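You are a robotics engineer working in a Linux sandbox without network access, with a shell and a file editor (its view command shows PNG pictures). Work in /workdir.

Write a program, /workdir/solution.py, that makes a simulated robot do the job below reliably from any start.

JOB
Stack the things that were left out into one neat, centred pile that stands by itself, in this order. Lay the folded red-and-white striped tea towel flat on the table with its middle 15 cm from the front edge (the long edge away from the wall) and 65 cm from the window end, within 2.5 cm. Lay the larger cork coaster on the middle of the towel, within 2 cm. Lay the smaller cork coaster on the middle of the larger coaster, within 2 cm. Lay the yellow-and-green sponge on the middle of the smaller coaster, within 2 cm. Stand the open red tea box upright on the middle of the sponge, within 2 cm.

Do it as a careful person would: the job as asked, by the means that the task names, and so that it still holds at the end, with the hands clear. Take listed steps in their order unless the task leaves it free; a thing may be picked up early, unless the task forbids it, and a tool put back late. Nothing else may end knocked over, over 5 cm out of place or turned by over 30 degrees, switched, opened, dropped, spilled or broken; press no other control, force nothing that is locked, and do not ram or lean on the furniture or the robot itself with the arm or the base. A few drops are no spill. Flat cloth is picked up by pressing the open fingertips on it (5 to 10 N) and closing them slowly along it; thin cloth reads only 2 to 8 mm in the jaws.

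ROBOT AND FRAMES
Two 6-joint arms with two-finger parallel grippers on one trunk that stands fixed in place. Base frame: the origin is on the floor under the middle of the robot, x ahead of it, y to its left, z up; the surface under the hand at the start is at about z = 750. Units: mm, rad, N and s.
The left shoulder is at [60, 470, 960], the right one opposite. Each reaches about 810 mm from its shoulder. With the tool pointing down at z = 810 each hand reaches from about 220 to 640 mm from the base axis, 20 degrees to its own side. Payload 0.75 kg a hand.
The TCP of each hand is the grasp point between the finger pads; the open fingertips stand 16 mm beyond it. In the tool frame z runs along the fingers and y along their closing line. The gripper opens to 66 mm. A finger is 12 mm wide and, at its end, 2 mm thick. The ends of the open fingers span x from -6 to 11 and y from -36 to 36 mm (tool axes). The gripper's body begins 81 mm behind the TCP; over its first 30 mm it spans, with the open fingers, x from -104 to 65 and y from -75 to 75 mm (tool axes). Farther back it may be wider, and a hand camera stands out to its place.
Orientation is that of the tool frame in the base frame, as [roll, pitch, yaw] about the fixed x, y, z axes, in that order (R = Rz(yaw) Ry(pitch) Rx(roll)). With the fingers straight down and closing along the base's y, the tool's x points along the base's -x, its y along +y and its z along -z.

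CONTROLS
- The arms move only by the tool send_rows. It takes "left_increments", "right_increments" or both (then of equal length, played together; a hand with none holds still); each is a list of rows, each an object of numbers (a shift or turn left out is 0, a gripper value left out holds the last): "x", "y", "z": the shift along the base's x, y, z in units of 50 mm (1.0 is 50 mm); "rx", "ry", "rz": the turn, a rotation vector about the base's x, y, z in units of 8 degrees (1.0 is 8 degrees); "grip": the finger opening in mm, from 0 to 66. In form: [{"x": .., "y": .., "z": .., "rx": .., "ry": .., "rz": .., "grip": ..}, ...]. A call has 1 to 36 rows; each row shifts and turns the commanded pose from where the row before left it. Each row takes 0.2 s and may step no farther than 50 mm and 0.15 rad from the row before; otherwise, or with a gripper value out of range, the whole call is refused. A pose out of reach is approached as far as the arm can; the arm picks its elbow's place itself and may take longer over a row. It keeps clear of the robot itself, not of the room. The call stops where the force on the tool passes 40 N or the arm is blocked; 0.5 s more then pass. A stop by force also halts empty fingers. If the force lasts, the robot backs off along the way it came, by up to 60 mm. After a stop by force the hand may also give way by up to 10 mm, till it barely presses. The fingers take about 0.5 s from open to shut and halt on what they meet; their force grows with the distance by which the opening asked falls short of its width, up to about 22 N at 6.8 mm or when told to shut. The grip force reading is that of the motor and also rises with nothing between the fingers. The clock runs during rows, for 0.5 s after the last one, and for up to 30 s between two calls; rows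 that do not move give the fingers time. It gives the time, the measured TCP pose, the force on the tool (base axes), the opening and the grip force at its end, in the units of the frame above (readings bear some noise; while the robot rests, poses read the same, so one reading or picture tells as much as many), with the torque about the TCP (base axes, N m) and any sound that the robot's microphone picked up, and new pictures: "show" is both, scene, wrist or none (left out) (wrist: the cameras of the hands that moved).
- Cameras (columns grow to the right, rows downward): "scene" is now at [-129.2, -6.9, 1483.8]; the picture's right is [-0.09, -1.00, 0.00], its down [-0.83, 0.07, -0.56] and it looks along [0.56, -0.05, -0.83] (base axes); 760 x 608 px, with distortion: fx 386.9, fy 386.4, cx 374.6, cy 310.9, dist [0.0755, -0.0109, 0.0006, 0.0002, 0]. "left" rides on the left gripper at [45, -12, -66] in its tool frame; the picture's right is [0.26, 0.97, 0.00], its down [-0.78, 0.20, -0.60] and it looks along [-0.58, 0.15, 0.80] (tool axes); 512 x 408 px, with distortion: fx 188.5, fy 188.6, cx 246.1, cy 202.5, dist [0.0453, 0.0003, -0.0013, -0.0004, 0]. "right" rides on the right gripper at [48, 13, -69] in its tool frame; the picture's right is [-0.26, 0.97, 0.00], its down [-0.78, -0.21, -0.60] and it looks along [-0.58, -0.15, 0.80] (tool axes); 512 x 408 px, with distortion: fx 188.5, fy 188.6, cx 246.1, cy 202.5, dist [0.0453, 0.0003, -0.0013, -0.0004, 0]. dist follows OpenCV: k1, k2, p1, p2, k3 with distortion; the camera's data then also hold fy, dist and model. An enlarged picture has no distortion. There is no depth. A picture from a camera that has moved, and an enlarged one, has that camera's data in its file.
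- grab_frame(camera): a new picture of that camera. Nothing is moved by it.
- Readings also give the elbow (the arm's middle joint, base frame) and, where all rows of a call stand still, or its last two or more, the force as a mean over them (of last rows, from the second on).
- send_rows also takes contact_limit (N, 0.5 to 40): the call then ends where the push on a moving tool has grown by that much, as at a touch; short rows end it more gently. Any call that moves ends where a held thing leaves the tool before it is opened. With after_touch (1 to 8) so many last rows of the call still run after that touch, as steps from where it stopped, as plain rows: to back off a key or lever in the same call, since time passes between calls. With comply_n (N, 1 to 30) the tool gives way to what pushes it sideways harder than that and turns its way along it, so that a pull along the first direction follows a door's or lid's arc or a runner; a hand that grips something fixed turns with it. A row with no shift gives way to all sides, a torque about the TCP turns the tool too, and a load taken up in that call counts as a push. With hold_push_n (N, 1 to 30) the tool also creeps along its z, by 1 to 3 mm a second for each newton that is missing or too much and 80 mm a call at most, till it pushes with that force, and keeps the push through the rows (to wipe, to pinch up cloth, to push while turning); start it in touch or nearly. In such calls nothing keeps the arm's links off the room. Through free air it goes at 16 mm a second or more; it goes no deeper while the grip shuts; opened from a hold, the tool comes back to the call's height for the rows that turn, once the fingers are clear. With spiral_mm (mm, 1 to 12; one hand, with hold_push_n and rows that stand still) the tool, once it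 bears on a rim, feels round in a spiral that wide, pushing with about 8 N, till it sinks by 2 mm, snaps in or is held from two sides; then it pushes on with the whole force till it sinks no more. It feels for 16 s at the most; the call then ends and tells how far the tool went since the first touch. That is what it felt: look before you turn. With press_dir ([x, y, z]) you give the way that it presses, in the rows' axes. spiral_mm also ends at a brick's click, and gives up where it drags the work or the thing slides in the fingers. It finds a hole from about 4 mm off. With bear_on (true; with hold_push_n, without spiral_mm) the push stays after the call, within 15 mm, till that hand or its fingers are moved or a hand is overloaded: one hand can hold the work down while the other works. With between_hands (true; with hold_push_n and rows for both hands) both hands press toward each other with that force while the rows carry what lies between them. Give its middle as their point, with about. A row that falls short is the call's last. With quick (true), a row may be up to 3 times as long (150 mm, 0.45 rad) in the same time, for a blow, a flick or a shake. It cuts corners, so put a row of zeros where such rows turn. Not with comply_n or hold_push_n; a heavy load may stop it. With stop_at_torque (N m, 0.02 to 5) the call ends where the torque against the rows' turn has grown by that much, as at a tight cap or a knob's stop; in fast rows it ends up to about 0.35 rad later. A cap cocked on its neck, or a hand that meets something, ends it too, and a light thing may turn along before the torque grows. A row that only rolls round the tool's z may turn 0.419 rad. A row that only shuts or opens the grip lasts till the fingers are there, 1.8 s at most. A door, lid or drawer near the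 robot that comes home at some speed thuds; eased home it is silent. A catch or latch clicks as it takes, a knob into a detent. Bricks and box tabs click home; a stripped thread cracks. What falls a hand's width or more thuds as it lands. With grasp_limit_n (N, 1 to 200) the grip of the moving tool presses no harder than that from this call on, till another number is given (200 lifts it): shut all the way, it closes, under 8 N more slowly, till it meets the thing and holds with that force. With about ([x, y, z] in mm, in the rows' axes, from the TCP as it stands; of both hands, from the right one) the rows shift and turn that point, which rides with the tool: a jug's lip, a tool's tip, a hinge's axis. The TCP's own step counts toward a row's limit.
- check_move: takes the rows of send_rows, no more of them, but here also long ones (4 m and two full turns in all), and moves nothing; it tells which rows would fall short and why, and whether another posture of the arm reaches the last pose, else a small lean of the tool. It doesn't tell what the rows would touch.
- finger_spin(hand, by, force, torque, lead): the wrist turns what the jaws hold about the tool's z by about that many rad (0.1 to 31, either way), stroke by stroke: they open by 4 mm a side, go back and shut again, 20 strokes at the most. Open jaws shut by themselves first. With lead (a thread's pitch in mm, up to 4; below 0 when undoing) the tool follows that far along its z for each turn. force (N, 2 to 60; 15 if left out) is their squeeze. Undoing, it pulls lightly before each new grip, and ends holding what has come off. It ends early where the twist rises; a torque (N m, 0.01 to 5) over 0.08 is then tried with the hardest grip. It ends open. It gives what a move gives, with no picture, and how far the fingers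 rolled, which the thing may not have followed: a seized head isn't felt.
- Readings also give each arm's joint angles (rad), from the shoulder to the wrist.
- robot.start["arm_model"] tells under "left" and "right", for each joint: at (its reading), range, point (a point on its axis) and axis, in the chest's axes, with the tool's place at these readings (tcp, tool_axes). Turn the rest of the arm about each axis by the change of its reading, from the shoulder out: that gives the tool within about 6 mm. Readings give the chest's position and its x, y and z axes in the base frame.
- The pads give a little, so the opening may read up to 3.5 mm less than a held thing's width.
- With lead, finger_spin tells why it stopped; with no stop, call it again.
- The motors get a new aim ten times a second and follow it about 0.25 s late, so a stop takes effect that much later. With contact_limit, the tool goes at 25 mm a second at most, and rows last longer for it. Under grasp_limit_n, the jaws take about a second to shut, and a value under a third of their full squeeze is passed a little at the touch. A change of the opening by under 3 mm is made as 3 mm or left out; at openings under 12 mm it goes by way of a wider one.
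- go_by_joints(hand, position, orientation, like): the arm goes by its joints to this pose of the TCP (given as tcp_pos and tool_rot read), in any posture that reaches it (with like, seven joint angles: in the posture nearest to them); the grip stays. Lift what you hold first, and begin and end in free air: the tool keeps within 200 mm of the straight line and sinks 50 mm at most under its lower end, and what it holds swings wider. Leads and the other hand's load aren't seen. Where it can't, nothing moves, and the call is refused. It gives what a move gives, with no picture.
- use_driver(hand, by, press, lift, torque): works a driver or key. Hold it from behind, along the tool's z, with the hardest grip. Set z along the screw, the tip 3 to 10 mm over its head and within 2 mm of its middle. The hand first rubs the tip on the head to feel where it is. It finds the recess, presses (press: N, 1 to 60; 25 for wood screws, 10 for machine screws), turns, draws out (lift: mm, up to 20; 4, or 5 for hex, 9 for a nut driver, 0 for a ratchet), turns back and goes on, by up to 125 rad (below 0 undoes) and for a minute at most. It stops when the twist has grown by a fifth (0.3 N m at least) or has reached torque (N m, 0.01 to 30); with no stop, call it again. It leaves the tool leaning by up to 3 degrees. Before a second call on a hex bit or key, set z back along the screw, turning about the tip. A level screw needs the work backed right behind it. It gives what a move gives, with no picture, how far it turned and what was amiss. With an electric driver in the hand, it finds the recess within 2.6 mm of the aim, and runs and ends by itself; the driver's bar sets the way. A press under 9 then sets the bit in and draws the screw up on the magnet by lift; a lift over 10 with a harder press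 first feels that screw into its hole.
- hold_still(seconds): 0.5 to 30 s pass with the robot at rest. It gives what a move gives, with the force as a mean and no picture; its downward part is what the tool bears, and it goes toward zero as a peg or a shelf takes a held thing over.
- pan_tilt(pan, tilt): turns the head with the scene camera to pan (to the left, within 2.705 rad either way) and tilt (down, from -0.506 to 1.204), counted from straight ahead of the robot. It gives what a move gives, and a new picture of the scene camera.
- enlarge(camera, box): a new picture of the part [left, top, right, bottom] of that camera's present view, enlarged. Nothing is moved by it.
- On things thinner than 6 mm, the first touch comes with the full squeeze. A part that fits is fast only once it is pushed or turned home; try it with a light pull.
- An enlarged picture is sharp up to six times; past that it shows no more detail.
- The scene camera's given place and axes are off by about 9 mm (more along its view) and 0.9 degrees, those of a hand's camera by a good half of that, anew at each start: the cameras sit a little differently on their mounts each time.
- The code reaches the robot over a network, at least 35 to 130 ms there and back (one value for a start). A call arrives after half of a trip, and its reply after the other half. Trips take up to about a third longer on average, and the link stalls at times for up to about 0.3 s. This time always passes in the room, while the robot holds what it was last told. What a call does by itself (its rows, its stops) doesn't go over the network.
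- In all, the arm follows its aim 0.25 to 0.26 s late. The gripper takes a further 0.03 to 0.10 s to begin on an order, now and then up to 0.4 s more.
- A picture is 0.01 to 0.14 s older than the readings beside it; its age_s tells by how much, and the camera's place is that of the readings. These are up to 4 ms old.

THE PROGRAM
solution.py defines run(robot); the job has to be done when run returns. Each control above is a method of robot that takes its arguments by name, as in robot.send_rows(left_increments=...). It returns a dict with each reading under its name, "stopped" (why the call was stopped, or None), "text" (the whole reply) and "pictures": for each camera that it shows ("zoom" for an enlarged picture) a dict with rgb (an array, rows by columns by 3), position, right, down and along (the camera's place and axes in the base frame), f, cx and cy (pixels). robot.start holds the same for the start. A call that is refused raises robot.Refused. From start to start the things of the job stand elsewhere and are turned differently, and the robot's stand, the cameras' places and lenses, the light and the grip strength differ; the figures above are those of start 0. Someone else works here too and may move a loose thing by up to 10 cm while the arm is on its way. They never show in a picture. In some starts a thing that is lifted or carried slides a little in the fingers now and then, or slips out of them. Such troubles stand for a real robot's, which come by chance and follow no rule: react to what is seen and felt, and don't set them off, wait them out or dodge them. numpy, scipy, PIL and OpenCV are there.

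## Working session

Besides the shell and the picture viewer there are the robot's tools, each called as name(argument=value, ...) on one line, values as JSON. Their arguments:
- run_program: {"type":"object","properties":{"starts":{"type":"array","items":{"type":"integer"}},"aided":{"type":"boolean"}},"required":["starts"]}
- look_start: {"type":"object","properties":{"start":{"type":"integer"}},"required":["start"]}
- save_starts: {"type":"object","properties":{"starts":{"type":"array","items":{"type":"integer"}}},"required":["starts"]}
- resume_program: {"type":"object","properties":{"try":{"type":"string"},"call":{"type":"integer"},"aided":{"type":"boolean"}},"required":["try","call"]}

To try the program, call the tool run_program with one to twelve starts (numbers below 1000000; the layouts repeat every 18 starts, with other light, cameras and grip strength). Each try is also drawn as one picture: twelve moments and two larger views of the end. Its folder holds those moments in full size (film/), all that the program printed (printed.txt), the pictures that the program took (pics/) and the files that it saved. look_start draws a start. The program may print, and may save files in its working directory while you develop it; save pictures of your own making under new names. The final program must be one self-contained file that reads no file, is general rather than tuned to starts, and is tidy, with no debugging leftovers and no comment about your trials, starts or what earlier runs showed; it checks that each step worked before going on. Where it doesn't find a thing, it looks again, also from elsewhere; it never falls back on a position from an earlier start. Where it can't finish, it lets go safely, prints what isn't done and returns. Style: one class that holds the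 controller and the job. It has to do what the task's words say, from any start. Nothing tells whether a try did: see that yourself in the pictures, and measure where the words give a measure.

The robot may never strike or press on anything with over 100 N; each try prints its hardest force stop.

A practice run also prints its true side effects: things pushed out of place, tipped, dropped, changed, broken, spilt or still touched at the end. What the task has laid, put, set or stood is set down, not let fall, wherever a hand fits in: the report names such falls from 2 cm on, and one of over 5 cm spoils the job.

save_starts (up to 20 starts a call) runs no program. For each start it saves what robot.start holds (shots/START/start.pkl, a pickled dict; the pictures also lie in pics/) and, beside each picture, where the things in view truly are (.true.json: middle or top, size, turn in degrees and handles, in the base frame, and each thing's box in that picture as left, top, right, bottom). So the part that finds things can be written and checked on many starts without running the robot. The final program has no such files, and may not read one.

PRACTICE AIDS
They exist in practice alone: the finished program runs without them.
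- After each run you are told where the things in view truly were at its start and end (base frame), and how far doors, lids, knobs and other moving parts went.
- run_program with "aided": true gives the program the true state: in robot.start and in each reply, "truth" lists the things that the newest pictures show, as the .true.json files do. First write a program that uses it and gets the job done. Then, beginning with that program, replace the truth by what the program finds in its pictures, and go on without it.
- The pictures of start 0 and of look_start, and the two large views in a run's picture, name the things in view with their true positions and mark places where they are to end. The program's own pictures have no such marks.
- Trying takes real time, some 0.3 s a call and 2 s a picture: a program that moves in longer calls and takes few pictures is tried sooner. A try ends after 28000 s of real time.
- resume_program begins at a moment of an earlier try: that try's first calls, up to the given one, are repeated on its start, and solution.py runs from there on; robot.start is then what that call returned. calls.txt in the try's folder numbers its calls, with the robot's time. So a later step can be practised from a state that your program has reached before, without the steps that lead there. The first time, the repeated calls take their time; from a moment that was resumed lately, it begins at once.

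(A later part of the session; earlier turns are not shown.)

```bash
cd /workdir; sed -n 1,420p dev/final.py
```

```text
"""Stacks the tea towel, the two coasters, the sponge and the tea box into one centred pile.

Things are found by their colours and located by fitting their outlines. The scene camera
measures the table, whatever is carried and the pile; the left hand's camera guides the
close grasps. Lengths are in mm.
"""
from contextlib import suppress
from itertools import product
from types import SimpleNamespace as Record

import cv2
import numpy as np
from scipy.spatial.transform import Rotation

DEG = np.pi / 180
AHEAD, LEFT, UP = np.eye(3)


# ---------------------------------------------------------------- geometry

def turn(vector):
    return Rotation.from_rotvec(vector).as_matrix()


def turn_of(rot):
    return Rotation.from_matrix(rot).as_rotvec()


def unit(vector):
    return vector / np.linalg.norm(vector)


def onto(a, b):
    """The smallest turn that takes the unit vector a to b."""
    axis = np.cross(a, b)
    return turn(axis * np.arctan2(np.linalg.norm(axis), a @ b) / (np.linalg.norm(axis) + 1e-12))


def heading(angle):
    return np.array([np.cos(angle), np.sin(angle), 0.])


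def bearing(vector):
    return np.arctan2(vector[1], vector[0])


def wrap(angle, period):
    return (angle + period / 2) % period - period / 2


def apart(a, b):
    return np.linalg.norm((a - b)[:2])


def at_height(point, z):
    return np.array([point[0], point[1], z])


def lengthwise(thing):
    """The way along a thing's length that points to the left."""
    return heading(wrap(bearing(thing.rot[:, 0]) - 90 * DEG, 180 * DEG) + 90 * DEG)


def tool(azimuth, pitch, roll=0.):
    """Tool orientation with the fingers along the azimuth and pitched below the horizontal."""
    return turn(UP * azimuth) @ turn(LEFT * pitch) @ turn(AHEAD * roll) @ TOOL_AXES


def slab(length, width, corner, *heights):
    """Points of a rectangle with round corners, at each of the heights."""
    count = 48 if 2 * corner >= width else 16
    ring = heading(0)[:2] @ turn(np.outer(np.arange(.5, count) * 2 * np.pi / count, UP))[:, :2, :2]
    ring = ring * corner + np.sign(ring) * [length / 2 - corner, width / 2 - corner]
    return np.vstack([np.c_[ring, np.full(count, z)] for z in heights])


def grid(centre, span, step):
    axes = [c + np.arange(-(s // step), s // step + 1) * step for c, s in zip(centre, span)]
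    return np.stack(np.meshgrid(*axes), -1).reshape(-1, 3)


# ---------------------------------------------------------------- the robot

SIDE = {'left': -1, 'right': 1}
SHOULDER = {'left': np.array([60., 470., 960.]), 'right': np.array([60., -470., 960.])}
UPPER_ARM, UPPER_BEND, FOREARM, HAND = 305.85, .19595, 300., 199.7
TOOL_AXES = np.array([[0., 0., 1.], [0., 1., 0.], [-1., 0., 0.]])
DOWN = tool(0, 90 * DEG)
TIP = np.array([2.5, 0., 16.])
OPEN = 66.
STAND_SHADOW = 238.
POST = 50.
HEAD_PAN, HEAD_TILT = -.1, .85
HAND_PARTS = [slab(60, 150, 5, -81, -111), slab(70, 80, 5, -111, -210),
              slab(74, 50, 5, -81, -140) - 67 * AHEAD, slab(30, 50, 5, -55, -100) + 50 * AHEAD]


def fingers(opening, length):
    """The last part of both fingers as wedges, in the tool frame."""
    end = np.array([[-2.5, .2, 16], [7.5, .2, 16], [-1.5, 2.2, 16], [7.5, 2.2, 16]])
    flare = np.array([[-12.8, 3.3, -36], [7.2, 3.3, -36], [-8.8, 15.4, -36], [7.2, 15.4, -36]]) / 36
    wedge = np.vstack([end, end + flare * length]) + LEFT * opening / 2
    return [wedge, wedge * [1, -1, 1]]


def rim_tool(hand, azimuth, pitch):
    """Tool orientation with one finger above the other and the hand's camera on the robot's side."""
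    return tool(azimuth, pitch, SIDE[hand] * 90 * DEG)


def chain(hand, q):
    """Elbow, wrist and tool orientation at the joint angles q."""
    side = SIDE[hand]
    swivel = turn(UP * side * q[0])
    elbow = SHOULDER[hand] + swivel @ turn(LEFT * (q[1] + UPPER_BEND))[:, 2] * UPPER_ARM
    forearm = swivel @ turn(LEFT * (q[1] + q[2] - np.pi / 2))
    rot = forearm @ Rotation.from_euler('XYX', [side * q[3], q[4], side * q[5]]).as_matrix() @ TOOL_AXES
    return elbow, elbow + forearm[:, 0] * FOREARM, rot


def pose_at(hand, q):
    _, wrist, rot = chain(hand, q)
    return wrist + HAND * rot[:, 2], rot


def stretch(hand, tcp, rot):
    """How far the wrist is from the shoulder, as a share of the arm's length."""
    return np.linalg.norm(tcp - HAND * rot[:, 2] - SHOULDER[hand]) / (UPPER_ARM + FOREARM)


def room_for(hand, tips, rot, posts):
    """The room that the shut hand has at these places, up to what is enough: within its reach and
    beside upright posts, each given by the middle of its top."""
    corners = np.vstack(fingers(0, 90) + HAND_PARTS)[::2]
    offsets = (np.vstack([corners, corners * .7 + TIP * .3]) - TIP) @ rot.T
    points = np.vstack([tip + offsets for tip in tips])
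    gaps = [np.maximum(np.linalg.norm((points - post)[:, :2], axis=1) - POST, points[:, 2] - post[2]).min()
            for post in posts]
    return min(12, *gaps, *(600 * (.98 - stretch(hand, tip - rot @ TIP, rot)) for tip in tips))


def rows_for(shift, spin, step):
    """Equal rows that make up a shift and a turn."""
    count = int(max(np.linalg.norm(shift) / step, np.linalg.norm(spin) / .145)) + 1
    values = (np.r_[shift / 50, spin / (8 * DEG)] / count).tolist()
    return [dict(zip(('x', 'y', 'z', 'rx', 'ry', 'rz'), values)) for _ in range(count)]


def joints_for(hand, tcp, rot, forearm_roll=0.):
    """Joint angles for a pose, in the wrist posture nearest to the given roll of the forearm."""
    side, wrist = SIDE[hand], tcp - HAND * rot[:, 2] - SHOULDER[hand]
    span = np.clip(stretch(hand, tcp, rot), .1, .9999) * (UPPER_ARM + FOREARM)
    rise, swivel = np.arcsin(unit(wrist)[2]), bearing(wrist)
    lean = np.pi / 2 - rise - UPPER_BEND - np.arccos(
        (UPPER_ARM**2 + span**2 - FOREARM**2) / (2 * UPPER_ARM * span))
    dip = np.arccos((FOREARM**2 + span**2 - UPPER_ARM**2) / (2 * FOREARM * span)) - rise
    rest = (turn(UP * swivel) @ turn(LEFT * dip)).T @ rot @ TOOL_AXES.T
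    postures = [np.array([side * swivel, lean, dip - lean + np.pi / 2,
                          side * np.arctan2(k * rest[1, 0], -k * rest[2, 0]),
                          k * np.arccos(np.clip(rest[0, 0], -1, 1)),
                          side * np.arctan2(k * rest[0, 1], k * rest[0, 2])]) for k in (1, -1)]
    return min(postures, key=lambda q: abs(q[3] - forearm_roll))


def friction_lags(hand, q):
    """How far each joint trails its command, going up (first row) and going down."""
    elbow, wrist, rot = chain(hand, q)
    masses = [(1., (SHOULDER[hand] + elbow) / 2), (.9, (elbow + wrist) / 2), (.9, wrist + 80 * rot[:, 2])]
    load = 9.81e-3 * sum(m * (p - SHOULDER[hand]) for m, p in masses) @ heading(SIDE[hand] * q[0])
    return DEG * np.array([[.15, .53 - .093 * load, .15, .2, .13, .2],
                           [-.18, -.72 - .237 * load, -.9, -.2, -.38, -.2]])


# ---------------------------------------------------------------- the things

TABLE = 750.
RAISED = TABLE + 65
STEEP = 30 * DEG
FROM_FRONT, FROM_WINDOW = 150., 650.
CENTRED = 12.
TRIES = 7

# shape: convex body about the middle; half: half the height; period: turn that leaves it alike;
# bridge: widest gap in its colour; slack: how far its real outline strays from the shape;
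# plain: share of its outline that shows when nothing hides it; play: how far it may sag and tilt in the hand.
TOWEL = Record(name='tea towel', colour='red', half=8.5, period=90 * DEG, bridge=18, slack=3., plain=.5,
               shape=slab(156, 156, 6, -8, 3))
COASTER = Record(name='coaster', colour='cork', half=3., period=0., bridge=3, slack=1., plain=.72,
                 play=(8, 6, 6), shape=slab(100, 100, 50, -2, 2))
SPONGE = Record(name='sponge', colour='sponge', half=16., period=180 * DEG, bridge=3, slack=1.2, plain=.65,
                play=(7, 6, 6), shape=np.vstack([slab(95, 64.5, 8, -14, 14), slab(93, 62.5, 8, -16, 16)]))
BOX = Record(name='tea box', colour='carton', half=39., period=180 * DEG, bridge=9, slack=2.5, plain=.6,
             play=(4, 2, .7), shape=np.vstack([slab(136, 65, 3, -37), slab(134, 67, 3, 12), slab(125, 50, 3, 42)]))
ORDER = [TOWEL, COASTER, COASTER, SPONGE, BOX]


def lying_turns(kind):
    return [turn(UP * angle) for angle in np.arange(0, kind.period + 1e-3, 15 * DEG)]


def leaning_turns():
    return [np.eye(3)] + [turn(tilt * DEG * heading(way * DEG)) for tilt in (45, 80) for way in range(-180, 1, 30)]


def tilt_of(thing):
    return np.arccos(np.clip(thing.rot[2, 2], -1, 1))


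def body(kind, seen):
    return seen.at + kind.shape @ seen.rot.T


def depth(kind, rot):
    """How far a thing's lowest point lies under its middle."""
    return -(kind.shape @ rot[2]).min()


def reshaped(kind, shape):
    return Record(**{**vars(kind), 'shape': shape})


# ---------------------------------------------------------------- pictures

def make_view(picture):
    """A picture with its camera, white-balanced and sorted into the things' colours."""
    rgb = cv2.GaussianBlur(picture['rgb'].astype(np.float32), (0, 0), 1.) + 4
    glare = np.clip((rgb[..., 0] - 200) / 40, 0, 1)
    some = rgb[::4, ::4].reshape(-1, 3)
    plain = some[(some.max(1) < 1.35 * some.min(1)) & (some.sum(1) >= np.percentile(some.sum(1), 40))]
    rgb /= np.median(plain, 0) if len(plain) else some.mean()
    warm, gold = np.log(rgb[..., 0] / rgb[..., 1]), np.log(rgb[..., 1] / rgb[..., 2])
    hue, vivid, light = np.arctan2(gold, warm) / DEG, np.hypot(warm, gold), rgb.mean(2)

    def band(low, high, least, most=9.):
        return (hue > low) & (hue < high) & (vivid > least) & (vivid < most)

    red = band(-15, 22, .25)
    colours = dict(red=red, cork=band(42, 68 + 26 * glare, .22 - .08 * glare, .8), finger=(light < .6) & (vivid < .25),
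                   sponge=band(72 + 8 * glare, 165, .27) & ~band(60, 80, .85),
                   carton=red | band(30, 100, .1, .3) & (light < .8))
    return Record(position=np.array(picture['position'], float),
                  axes=np.column_stack([picture[k] for k in ('right', 'down', 'along')]),
                  focal=np.array([picture['f'], picture.get('fy', picture['f'])]),
                  centre=np.array([picture['cx'], picture['cy']]),
                  dist=np.array(picture.get('dist', np.zeros(5)), float),
                  raw=picture['rgb'], rgb=rgb, colours=colours, blind=np.zeros_like(light))


def flatten(view, points):
    local = (points - view.position) @ view.axes
    return local[..., :2] / np.maximum(local[..., 2:], 5)


def project(view, points):
    x, y = np.moveaxis(np.clip(flatten(view, points), -2.5, 2.5), -1, 0)
    k1, k2, p1, p2, _ = view.dist
    r = x * x + y * y
    k = 1 + k1 * r + k2 * r * r
    return view.centre + view.focal * np.stack([x * k + 2 * p1 * x * y + p2 * (r + 2 * x * x),
                                                y * k + 2 * p2 * x * y + p1 * (r + 2 * y * y)], -1)


def rays(view, pixels):
    flat = ((pixels - view.centre) / view.focal).reshape(-1, 1, 2)
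    flat = cv2.undistortPoints(flat, np.eye(3), view.dist)[:, 0]
    return np.c_[flat, np.ones(len(flat))] @ view.axes.T


def scale_at(view, point):
    """Pixels per mm."""
    return view.focal[0] / max((point - view.position) @ view.axes[:, 2], 40)


def sample(image, pixels, outside=0):
    return cv2.remap(image, pixels.astype(np.float32), None, cv2.INTER_LINEAR, borderValue=outside)


def outline(view, points, gap=2.):
    """Evenly spread spots on a convex body's silhouette, their pixels and outward normals."""
    ring = points[cv2.convexHull(flatten(view, points).astype(np.float32), returnPoints=False)[:, 0]]
    ring = np.vstack([ring, ring[:1]])
    way = np.r_[0, np.cumsum(np.linalg.norm(np.diff(ring, axis=0), axis=1))]
    marks = np.arange(gap / 2, way[-1] - .1, gap)
    spots, ahead = (np.column_stack([np.interp(marks + d, way, c) for c in ring.T]) for d in (0, .05))
    pixels = project(view, spots)
    along = project(view, ahead) - pixels
    return spots, pixels, along[:, ::-1] * [1, -1] / (np.linalg.norm(along, axis=1, keepdims=True) + 1e-9)


def blank_out(view, points, margin):
    """Marks what lies behind a convex body, and a margin of pixels round it, as not seen."""
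    polygon = [np.int32(outline(view, points)[1])]
    cv2.fillPoly(view.blind, polygon, 1)
    cv2.polylines(view.blind, polygon, True, 1, int(2 * margin) + 1)


def trace(view, mask, pixels, normals, reach):
    """How far along each normal the mask ends, whether it does, and whether the spot is seen."""
    steps = np.arange(-reach - 4, reach + 5)
    lines = pixels[:, None] + steps[:, None] * normals[:, None]
    inside, blind = (np.lib.stride_tricks.sliding_window_view(a, 9, axis=1)
                     for a in (sample(mask, lines), sample(view.blind, lines, 1)))
    fall, clear = inside @ np.sign(np.arange(4, -5, -1)) / 4, blind.max(-1) < .5
    rgb = sample(view.rgb, lines)
    contrast = np.linalg.norm(rgb[:, 5:-3] - rgb[:, 3:-5], axis=-1)
    score = clear * (fall > .45) * fall * contrast
    best = np.argmax(score * np.exp(-.7 * (steps[4:-4] / reach)**2), 1)
    peak = (np.abs(np.arange(2 * reach + 1) - best[:, None]) <= 1) * contrast**3
    return peak @ steps[4:-4] / (peak.sum(1) + 1e-12), score.max(1) > .02, clear[:, reach]


def fit(view, mask, parts, at, rot, spread, twist, slack, gap=2.):
    """Shifts and turns convex parts until their silhouettes lie on the mask's edges.

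    spread (mm) and twist (degrees) tell how well the given pose is known about each axis.
    The result's share is how much of the outline was matched, its support how much of what
    could be seen.
    """
    prior = np.r_[spread * np.ones(3), twist * np.ones(3) * DEG]**-2
    first_at, first_rot = at, rot
    scale = scale_at(view, at)
    allowed = max(2., slack * scale)
    for reach in np.maximum(scale * np.array([12, 12, 8, 8, 5, 5, 3, 3, 2, 2]), 2 * allowed).astype(int):
        outlines = [outline(view, at + part @ rot.T, gap) for part in parts]
        spots, pixels, normals = map(np.vstack, zip(*outlines))
        offset, found, seen = trace(view, mask, pixels, normals, reach)
        if found.sum() < 10:
            return Record(at=at, rot=rot, support=0., share=0.)
        spots, pixels, normals, offset = spots[found], pixels[found], normals[found], offset[found]
        slope = np.column_stack([((project(view, spots + .1 * axis) - pixels) * normals).sum(1) / .1
                                 for axis in np.eye(3)])
        slope = np.c_[slope, np.cross(spots - at, slope)]
        pull, step = prior * np.r_[first_at - at, turn_of(first_rot @ rot.T)], np.zeros(6)
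        for width in np.maximum(reach / np.array([1, 2, 3, 3]), allowed):
            weighted = slope.T * gap / 2 / allowed**2 / (1 + ((offset - slope @ step) / width)**2)**2
            step = np.linalg.solve(weighted @ slope + np.diag(prior), weighted @ offset + pull)
        at, rot = at + step[:3], turn(step[3:]) @ rot
    matched = np.sum(np.abs(offset - slope @ step) < allowed)
    return Record(at=at, rot=rot, support=matched / np.sum(seen | found), share=matched / len(seen))


def locate(view, kind, places, rots, spread, twist, count=1):
    """Fits of a thing, best first, begun from those of the poses that its colour fills best."""
    middle = places.mean(0)
    size = int(kind.bridge * scale_at(view, middle)) | 1
    mask = cv2.morphologyEx(view.colours[kind.colour].astype(np.float32), cv2.MORPH_CLOSE, np.ones((size, size)))
    hopeful = np.where(view.blind > 0, .4, mask).astype(np.float32)
    scores = []
    for rot in rots:
        rim = outline(view, middle + kind.shape @ rot.T, 12.)[0] - middle
        core, inner, outer = (sample(hopeful, project(view, places[:, None] + k * rim), .4).mean(1)
                              for k in (.5, .85, 1.15))
        scores.append(core / 2 + inner - outer)
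    best, scores, fits = np.argmax(scores, 0), np.max(scores, 0), []
    while len(fits) < count and scores.max() > .35:
        i = scores.argmax()
        fits.append(fit(view, mask, [kind.shape], places[i], rots[best[i]], spread, twist, kind.slack))
        scores[np.linalg.norm(places - places[i], axis=1) < 70] = 0
    return sorted(fits, key=lambda found: -found.share)


def level(view):
    """The turn of the camera that makes the room's straight edges run along the base's axes."""
    ends = cv2.createLineSegmentDetector().detect(cv2.cvtColor(view.raw, cv2.COLOR_RGB2GRAY))[0].reshape(-1, 4)
    length = np.linalg.norm(ends[:, :2] - ends[:, 2:], axis=1)
    ends, length = ends[length > 25], length[length > 25]
    planes = np.cross(rays(view, ends[:, :2]), rays(view, ends[:, 2:]))
    planes /= np.linalg.norm(planes, axis=1, keepdims=True)
    fix = np.zeros(3)
    for width in DEG * np.array([1.5, 1.5, 1, 1, .6, .6, .4, .4]):
        normals = planes @ turn(fix).T
        axes = np.eye(3)[np.abs(normals).argmin(1)]
        miss, slope = (normals * axes).sum(1), np.cross(normals, axes)
        weighted = slope.T * (np.minimum(length, 150) / 30)**2 / (1 + (miss / width)**2)**2
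        fix = fix - np.linalg.solve(weighted @ slope + np.eye(3), weighted @ miss + fix)
    return turn(fix)


def table_edge(view, origin, outward, far, half_length, faint=.2):
    """The first long straight edge where the light top ends: a point on it and its normal.

    The top's own edge may be only faint times as strong as that of the table's side just beyond it.
    """
    steps, along = np.arange(0, far, 1.5), np.linspace(-half_length, half_length, 61)
    slants = [turn(UP * angle) @ outward for angle in np.arange(-7, 7.1, .5) * DEG]
    wide = int(np.ceil(1.2 / scale_at(view, origin)))
    shade, drops = np.ascontiguousarray(view.rgb[..., 2]), []
    for normal in slants:
        pixels = project(view, origin + steps[:, None] * normal + along[:, None, None] * np.cross(UP, normal))
        values = np.ma.masked_array(sample(shade, pixels), sample(view.blind, pixels, 1) > 0)
        drop = values[:, :-2 * wide] - values[:, 2 * wide:]
        drops.append(np.ma.median(drop, 0).filled(0) * (drop.count(0) > 15))
    drops = np.array(drops)
    strong = np.flatnonzero(drops.max(0) > .18)
    if not len(strong):
        raise RuntimeError("the table's edge is not to be seen")
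    first = max(strong[0] - 14, 0)
    drops = drops[:, first:strong[0] + 30]
    slant = drops.max(1).argmax()
    profile = np.r_[drops[slant], 0]
    step = np.argmax((profile[:-1] > faint * profile.max()) & (profile[:-1] > profile[1:]))
    return Record(at=origin + steps[first + step + wide] * slants[slant], normal=slants[slant])


# ---------------------------------------------------------------- controller and job

class PileJob:
    """Drives the two soft arms and builds the pile.

    All places are kept as the scene camera sees them. Hand poses are those of the middle between
    the fingertips; offset and skew tell how a hand's readings differ from that, as last seen.
    A coaster is underway from when it leaves its stand until it is set down; falling doesn't count.
    """

    def __init__(self, robot):
        self.robot = robot
        self.state = dict(robot.start)
        self.aim = {hand: self.tcp(hand) for hand in SIDE}
        self.wish = dict(self.aim)
        self.trim = {hand: np.zeros((2, 6)) for hand in SIDE}
```

```bash
cd /workdir; sed -n 420,800p dev/final.py
```

```text
        self.trim = {hand: np.zeros((2, 6)) for hand in SIDE}
        self.skew = {hand: np.eye(3) for hand in SIDE}
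        self.offset = {hand: np.zeros(3) for hand in SIDE}
        self.mount = {hand: Record(at=np.zeros(3), rot=np.eye(3), share=0.) for hand in SIDE}
        self.head_turn, self.head_shift = np.eye(3), np.zeros(3)
        self.scene = self.goal = self.holder = self.right_aim = None
        self.pile, self.stands, self.trail, self.hidden = [], [], [], []
        self.underway = False

    # ------------------------------------------------------------ moving

    def call(self, control, **arguments):
        try:
            reply = getattr(self.robot, control)(**arguments)
        except self.robot.Refused as refusal:
            raise RuntimeError('%s was refused (%s)' % (control, refusal)) from refusal
        self.state.update(reply)
        return reply

    def tcp(self, hand):
        return (np.array(self.state[hand + '_tcp_pos'], float),
                Rotation.from_euler('xyz', self.state[hand + '_tool_rot']).as_matrix())

    def joints(self, hand):
        return np.delete(self.state[hand + '_joint angles'], 2)

    def opening(self, hand):
        return self.state[hand + '_opening']

    def squeeze(self, hand):
        return self.state[hand + '_grasp_force']

    def pose(self, hand):
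        tcp, rot = self.tcp(hand)
        rot = self.skew[hand] @ rot
        return tcp + rot @ TIP - self.offset[hand], rot

    def as_read(self, hand, tip, rot):
        return tip - rot @ TIP + self.offset[hand], self.skew[hand].T @ rot

    def target(self, hand, tip, rot):
        """The readings that the hand is to show at a pose."""
        tcp, rot = self.as_read(hand, tip, rot)
        if stretch(hand, tcp, rot) > .998:
            raise RuntimeError('a pose is out of reach')
        return tcp, rot

    def in_reach(self, hand, tip, rot):
        """The place, drawn toward the shoulder as far as the arm needs."""
        while stretch(hand, *self.as_read(hand, tip, rot)) > .975:
            tip = tip + 5 * unit(SHOULDER[hand] - tip)
        return tip

    def holds(self, hand):
        return self.opening(hand) > 1.5 and self.squeeze(hand) > .6

    def check_hold(self, hand):
        if self.holder == hand and not self.holds(hand):
            raise RuntimeError('the %s hand has lost its hold' % hand)

    def play(self, rows, **options):
        """Plays each hand's rows; False where they ended early because the hold on a thing changed.

        After a stop the command keeps its lead on the hand.
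        """
        count = max(map(len, rows.values()))
        for i in range(0, count, 36):
            part = {hand + '_increments': (own + [{}] * count)[i:min(i + 36, count)] for hand, own in rows.items()}
            stopped = self.call('send_rows', **part, **options)['stopped']
            if stopped:
                for hand in rows:
                    (tcp, rot), (wish, wish_rot), (aim, aim_rot) = self.tcp(hand), self.wish[hand], self.aim[hand]
                    self.wish[hand], self.aim[hand] = (tcp, rot), (tcp + aim - wish, aim_rot @ wish_rot.T @ rot)
                if 'left the tool' not in stopped:
                    raise RuntimeError('an arm was stopped (%s)' % stopped)
                return False
        return True

    def plan(self, hand, start, end, count):
        """Rows for a straight move between two poses, with each joint's command set ahead by what it trails."""
        shift, swing = end[0] - start[0], turn_of(end[1] @ start[1].T)
        q = mark = joints_for(hand, *start, self.joints(hand)[3])
        lag, way, commands = joints_for(hand, *self.aim[hand], q[3]) - q, np.zeros(6), [self.aim[hand]]
        for share in np.arange(1, count + 1) / count:
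            ahead = joints_for(hand, start[0] + shift * share, turn(swing * share) @ start[1], q[3])
            moved = np.abs(ahead - mark) > .06 * DEG
            way, mark = np.where(moved, np.sign(ahead - mark), way), np.where(moved, ahead, mark)
            lag = np.select([way > 0, way < 0], list(friction_lags(hand, ahead) + self.trim[hand]), lag)
            if len(commands) == 1:
                commands.append(pose_at(hand, q + lag))
            q = ahead
            commands.append(pose_at(hand, q + lag))
        rows = []
        for (here, here_rot), (there, there_rot) in zip(commands, commands[1:]):
            rows += rows_for(there - here, turn_of(there_rot @ here_rot.T), 48.)
        self.wish[hand], self.aim[hand] = end, commands[-1]
        return Record(rows=rows + [{}], joints=q, way=way)

    def move(self, hand, tip, rot, step=20., count=None, grip=None, free=True):
        """A straight move. A free one, which touches nothing, also trims the model of the joints' lags."""
        if self.holder == hand:
            self.trail.append(self.pose(hand))
        start, end = self.tcp(hand), self.target(hand, tip, rot)
        needed = max(np.linalg.norm(end[0] - start[0]) / step, np.linalg.norm(turn_of(end[1] @ start[1].T)) / .1)
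        plan = self.plan(hand, start, end, count or int(needed) + 1)
        if grip is not None:
            for row, width in zip(plan.rows, np.linspace(self.opening(hand), grip, len(plan.rows))[1:]):
                row['grip'] = float(np.clip(width, 0, OPEN))
        if not self.play({hand: plan.rows}):
            self.check_hold(hand)
            return self.move(hand, tip, rot, step, count, grip, free)
        self.check_hold(hand)
        if free:
            miss = plan.joints - joints_for(hand, *self.tcp(hand), plan.joints[3])
            miss[[3, 5]] *= abs(np.sin(plan.joints[4]))
            self.trim[hand] = np.clip(self.trim[hand] + .8 * miss * [plan.way > 0, plan.way < 0], -.8 * DEG, .8 * DEG)

    def move_both(self, shifts, step):
        """Shifts where the two hands are told to be, in step, so that a push between them stays."""
        count = int(max(map(np.linalg.norm, shifts.values())) / step) + 1
        rows = {hand: self.plan(hand, self.wish[hand], (self.wish[hand][0] + shift, self.wish[hand][1]), count).rows
                for hand, shift in shifts.items()}
        if not self.play(rows):
            raise RuntimeError('the hands have lost their hold')

    def settle(self, hand, tip, rot, within=1.5, step=15.):
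        for _ in range(4):
            self.move(hand, tip, rot, step)
            if np.linalg.norm(self.pose(hand)[0] - tip) < within:
                break

    def swing_to(self, hand, tip, rot):
        """Goes by the joints, high above the table; this also sets the command anew."""
        if np.linalg.norm(turn_of(rot @ self.pose(hand)[1].T)) > 30 * DEG:
            self.skew[hand], self.offset[hand] = np.eye(3), np.zeros(3)
        wish = self.target(hand, tip, rot)
        q = joints_for(hand, *wish)
        q = q + np.where(q > self.joints(hand), *friction_lags(hand, q))
        tcp, rot = pose_at(hand, q)
        reply = self.call('go_by_joints', hand=hand, position=tcp.tolist(), like=np.insert(q, 2, 0).tolist(),
                          orientation=Rotation.from_matrix(rot).as_euler('xyz').tolist())
        if reply['stopped']:
            self.wish[hand] = self.aim[hand] = self.tcp(hand)
            raise RuntimeError('the %s arm was stopped (%s)' % (hand, reply['stopped']))
        self.wish[hand], self.aim[hand] = wish, (tcp, rot)

    def grip(self, hand, *widths, wait=3, **options):
        rows = [{'grip': float(width)} for width in widths] + [{}] * wait
        if not self.play({hand: rows}, **options):
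            self.play({hand: rows[-wait - 1:]}, **options)

    def lift_off(self, hand):
        """Lifts a pressing hand, whose command has crept, and sets the command anew.

        The soft arm unloads along a line that slants away from the shoulder.
        """
        start = self.pose(hand)[0]
        slant = UP + .35 * heading(bearing(start - SHOULDER[hand]))
        self.play({hand: rows_for(35 * slant, np.zeros(3), 7.)})
        for _ in range(4):
            if self.pose(hand)[0][2] < start[2] + 40:
                self.play({hand: rows_for(35 * UP, np.zeros(3), 10.)})
        tip, rot = self.pose(hand)
        self.swing_to(hand, self.in_reach(hand, tip + 50 * UP, rot), rot)

    def rise(self, hand, height=950.):
        tip, rot = self.pose(hand)
        if tip[2] < height - 30:
            self.move(hand, self.in_reach(hand, at_height(tip, height), rot), rot, step=25., free=False)

    def park(self, hand):
        """Takes the hand up and aside, out of the scene camera's way."""
        place = np.array([320., -430. * SIDE[hand], 1055.])
        if np.linalg.norm(self.pose(hand)[0] - place) > 40:
            self.rise(hand)
            self.swing_to(hand, place, DOWN)

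    # ------------------------------------------------------------ looking

    def scene_view(self, picture):
        view = make_view(picture)
        view.position, view.axes = view.position + self.head_shift, view.axes @ self.head_turn
        for hand in SIDE:
            tip, rot = self.pose(hand)
            for part in fingers(self.opening(hand), 90) + HAND_PARTS:
                blank_out(view, tip + (part - TIP) @ rot.T, 5 * scale_at(view, tip))
        for part in self.hidden:
            blank_out(view, part, 2)
        return view

    def survey(self, pan=HEAD_PAN):
        self.scene = self.scene_view(self.call('pan_tilt', pan=pan, tilt=HEAD_TILT)['pictures']['scene'])

    def close_up(self, point, radius=150.):
        height, width = self.scene.blind.shape
        half = max(radius * scale_at(self.scene, point), width / 12) * np.array([1, height / width])
        middle = np.clip(project(self.scene, point), half, [width, height] - half)
        box = np.r_[middle - half, middle + half].astype(int).tolist()
        return self.scene_view(self.call('enlarge', camera='scene', box=box)['pictures']['zoom'])

    def hand_view(self, hand):
        """A picture of a hand's camera, whose place on the hand is found from the fingers in it."""
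        view = make_view(self.call('grab_frame', camera=hand)['pictures'][hand])
        tcp, rot = self.tcp(hand)
        view.position, view.axes = rot.T @ (view.position - tcp), rot.T @ view.axes
        if self.opening(hand) > OPEN - 3:
            seen = Record(at=np.zeros(3))
            for _ in range(2):
                seen = fit(view, view.colours['finger'].astype(np.float32), fingers(self.opening(hand), 30),
                           seen.at, np.eye(3), 6., .3, .5, gap=1.)
            self.mount[hand] = max(seen, self.mount[hand], key=lambda found: found.share)
        mount = self.mount[hand]
        view.position, view.axes = mount.rot.T @ (view.position - mount.at), mount.rot.T @ view.axes
        for finger in fingers(self.opening(hand), 60):
            blank_out(view, finger, 3 if mount.share > .45 else 12)
        tip, rot = self.pose(hand)
        view.position, view.axes = tip + rot @ (view.position - TIP), rot @ view.axes
        return view

    def hand_look(self, hand, kind, thing, span):
        """Finds a known thing with a hand's camera and learns from it where the hand really is."""
        view = self.hand_view(hand)
        places = grid(thing.at, [span, span, span / 2], span / 7)
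        fits = locate(view, kind, places, [thing.rot], 15., [3 / kind.slack, 3 / kind.slack, 6.])
        if not fits or fits[0].support < .6 or fits[0].share < .3:
            raise RuntimeError('the %s is not where it was' % kind.name)
        seen, (tip, rot) = fits[0], self.pose(hand)
        fix = thing.rot @ seen.rot.T if kind.period else onto(seen.rot[:, 2], thing.rot[:, 2])
        self.skew[hand] = fix @ self.skew[hand]
        self.offset[hand] = self.offset[hand] + self.pose(hand)[0] - thing.at - fix @ (tip - seen.at)
        view.position, view.axes = thing.at + fix @ (view.position - seen.at), fix @ view.axes
        return view

    def measure(self, kind, at, rot=None, span=30., rise=.5, tilt=(.2, .2), least=None):
        """Where the scene camera sees a thing near a place, or None; rise and tilt are its freedom."""
        view = self.close_up(at)
        for other, seen in self.pile:
            if other is not TOWEL and (kind is TOWEL or kind is other):
                blank_out(view, body(other, seen), 3)
        rots = lying_turns(kind) if rot is None else [turn(UP * angle * DEG) @ rot for angle in (0, -10, 10)]
        fits = locate(view, kind, grid(at, [span, span, 0], 4.), rots, [20., 20., rise], [*tilt, 10.])
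        return fits[0] if fits and fits[0].share > (least or kind.plain) and fits[0].support > .5 else None

    def confirm(self, kind, seen, within):
        """Looks once more at a thing, as someone may have moved it."""
        again = self.measure(kind, seen.at, seen.rot, least=.25)
        if not again or apart(again.at, seen.at) > within:
            raise RuntimeError('the %s is not where it was' % kind.name)
        return again

    def hover(self, coaster):
        """How far a coaster, as it is seen, is from lying on something or leaning on a stand."""
        points = body(COASTER, coaster)
        foot, crest = points[points[:, 2].argmin()], points[points[:, 2].argmax()]
        over_pile = min(apart(foot, self.top()), apart(coaster.at, self.top())) < 95
        gap = max(TABLE - foot[2], foot[2] - (self.top()[2] if over_pile else TABLE), 0) * (foot[2] < RAISED)
        if tilt_of(coaster) > STEEP and self.stands:
            gap += max(min(apart(crest, stand) for stand in self.stands) - POST, 0)
        return gap

    def measure_fallen(self, rough):
        """A coaster that may be tilted, or None. Its outline fits two poses, of which one hovers."""
        twin = turn(np.pi * unit(self.scene.position - rough.at)) @ rough.rot
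        poses = [self.measure(COASTER, rough.at, rot, 12., 60., (15, 15), least=.45) for rot in (rough.rot, twin)]
        return min((seen for seen in poses if seen and self.hover(seen) < 15), key=self.hover, default=None)

    def search(self, kind, count, rise=.5):
        """Up to count things of a kind in the scene camera's view, other than on the pile."""
        height, rise = (TABLE + 80, 60.) if kind is COASTER else (TABLE + kind.half, rise)
        fallen = kind is COASTER and self.underway
        rots, tilt = (leaning_turns(), 15.) if fallen else (lying_turns(kind), .2)
        places = grid([480., 0., height], [330., 580., 0.], 10.)
        if self.pile and kind is not TOWEL:
            places = places[np.linalg.norm(project(self.scene, places) - project(self.scene, self.top()), axis=1)
                            > 55 * scale_at(self.scene, self.top())]
        found = []
        for rough in locate(self.scene, kind, places, rots, [20., 20., rise], [tilt, tilt, 10.], count + 3):
            if len(found) < count and rough.share > .3:
                seen = self.measure_fallen(rough) if fallen else self.measure(kind, rough.at, rough.rot, 12., rise)
                if seen and all(apart(seen.at, other.at) > 20 for other in found):
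                    found.append(seen)
        return found

    def find(self, kind):
        """The next thing of a kind for the pile, looked for also with the head turned to both sides.

        The coasters look alike in size, so the one nearer to the window is taken as the larger;
        one that has left its stand comes first.
        """
        count = max(sum(other is kind for other in ORDER[len(self.pile):]), 1)
        for aside in (0, 0, .4, -.4):
            self.survey(HEAD_PAN + aside)
            found = self.search(kind, count)
            if len(found) == count:
                break
            self.underway |= kind is COASTER
        if aside:
            self.survey()
        if len(found) < count:
            raise RuntimeError('the %s is not to be seen' % kind.name)
        self.stands = self.stands or [seen.at for seen in found if kind is COASTER]
        return min(found, key=lambda seen: (seen.at[2] > RAISED, seen.at[1]))

    def top(self):
        """The middle of the pile's top, or the towel's place while there is no pile."""
        if not self.pile:
            return self.goal
        kind, seen = self.pile[-1]
        return seen.at + UP * kind.half

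    def on_pile(self, kind):
        """The thing, if it lies on top of the pile.

        One coaster on the other hardly shows, so it counts as lying there only if it is nowhere else.
        """
        if kind is COASTER:
            self.follow_towel()
        at = self.top() + kind.half * UP
        if not self.pile or self.pile[-1][0] is not kind:
            return self.measure(kind, at, span=60.)
        self.survey()
        if self.search(kind, 1):
            return None
        both = reshaped(kind, slab(100, 100, 50, -8, 2))
        return self.measure(kind, at, span=60., least=.2) or not self.underway and self.measure(both, at)

    def calibrate(self):
        """Places the hands' cameras while the fingers stand out against the light table, levels the
        scene camera by the room's edges and takes its height from the sponge's size."""
        for hand in SIDE:
            self.hand_view(hand)
            self.park(hand)
            self.hand_view(hand)
        self.survey()
        self.head_turn = self.scene.axes.T @ level(self.scene) @ self.scene.axes
        self.survey()
        for sponge in self.search(SPONGE, 1, 12.):
            self.head_shift = UP * (TABLE + SPONGE.half - sponge.at[2])

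    # ------------------------------------------------------------ towel

    def find_goal(self, towel):
        """The towel's place, measured from the table's window end and front edge.

        Where the robot's own stand may hide the front edge, the hand's camera looks at it.
        """
        window = table_edge(self.scene, np.array([towel.at[0] + 200, 0, TABLE]), -LEFT, 1100, 250)
        front = table_edge(self.scene, np.array([towel.at[0] + 50, 0, TABLE]), -AHEAD, 500, 400)
        if front.at[0] < STAND_SHADOW:
            self.hidden = [np.array([front.at[0] - 50, towel.at[1], TABLE]) + slab(100, 300, 1, 0)]
            towel = self.confirm(TOWEL, towel, 20)
            self.swing_to('left', np.array([front.at[0] + 25, towel.at[1], 990.]), tool(-15 * DEG, 90 * DEG))
            view = self.hand_look('left', TOWEL, towel, 56.)
            blank_out(view, body(TOWEL, towel), 6)
            edge = table_edge(view, at_height(towel.at, TABLE), -AHEAD, 400, 200, faint=.7)
            front.at = front.at + front.normal * np.clip((edge.at - front.at) @ front.normal, 0, 45)
            self.skew['left'], self.offset['left'] = np.eye(3), np.zeros(3)
            self.park('left')
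            self.confirm(TOWEL, towel, 5)
        normals = np.array([window.normal, front.normal])
        reaches = [window.at @ window.normal - FROM_WINDOW, front.at @ front.normal - FROM_FRONT]
        return np.r_[np.linalg.solve(normals[:, :2], reaches), TABLE]

    def slide_towel(self, towel, place, spin=0.):
        """Presses the open fingertips on the towel and slides it to a place, turning it by spin.

        A towel that may already bear something is pressed on its border.
        """
        azimuth, top = bearing(place - SHOULDER['left']) - spin, towel.at + TOWEL.half * UP
        if self.pile:
            azimuth += wrap(bearing(towel.rot[:, 0]) - azimuth, TOWEL.period)
            top = top - 65 * heading(azimuth)
        rot = tool(azimuth, 78 * DEG)
        self.swing_to('left', top + 140 * UP, rot)
        for up, span in ((110, 42.), (60, 14.)) if self.pile else ():
            self.move('left', top + up * UP, rot, grip=OPEN)
            self.hand_look('left', TOWEL, towel, span)
        self.move('left', top + 15 * UP, rot, grip=OPEN)
        towel = self.confirm(TOWEL, towel, 10)
        pressing = dict(hold_push_n=6, press_dir=[0, 0, -1])
        try:
```

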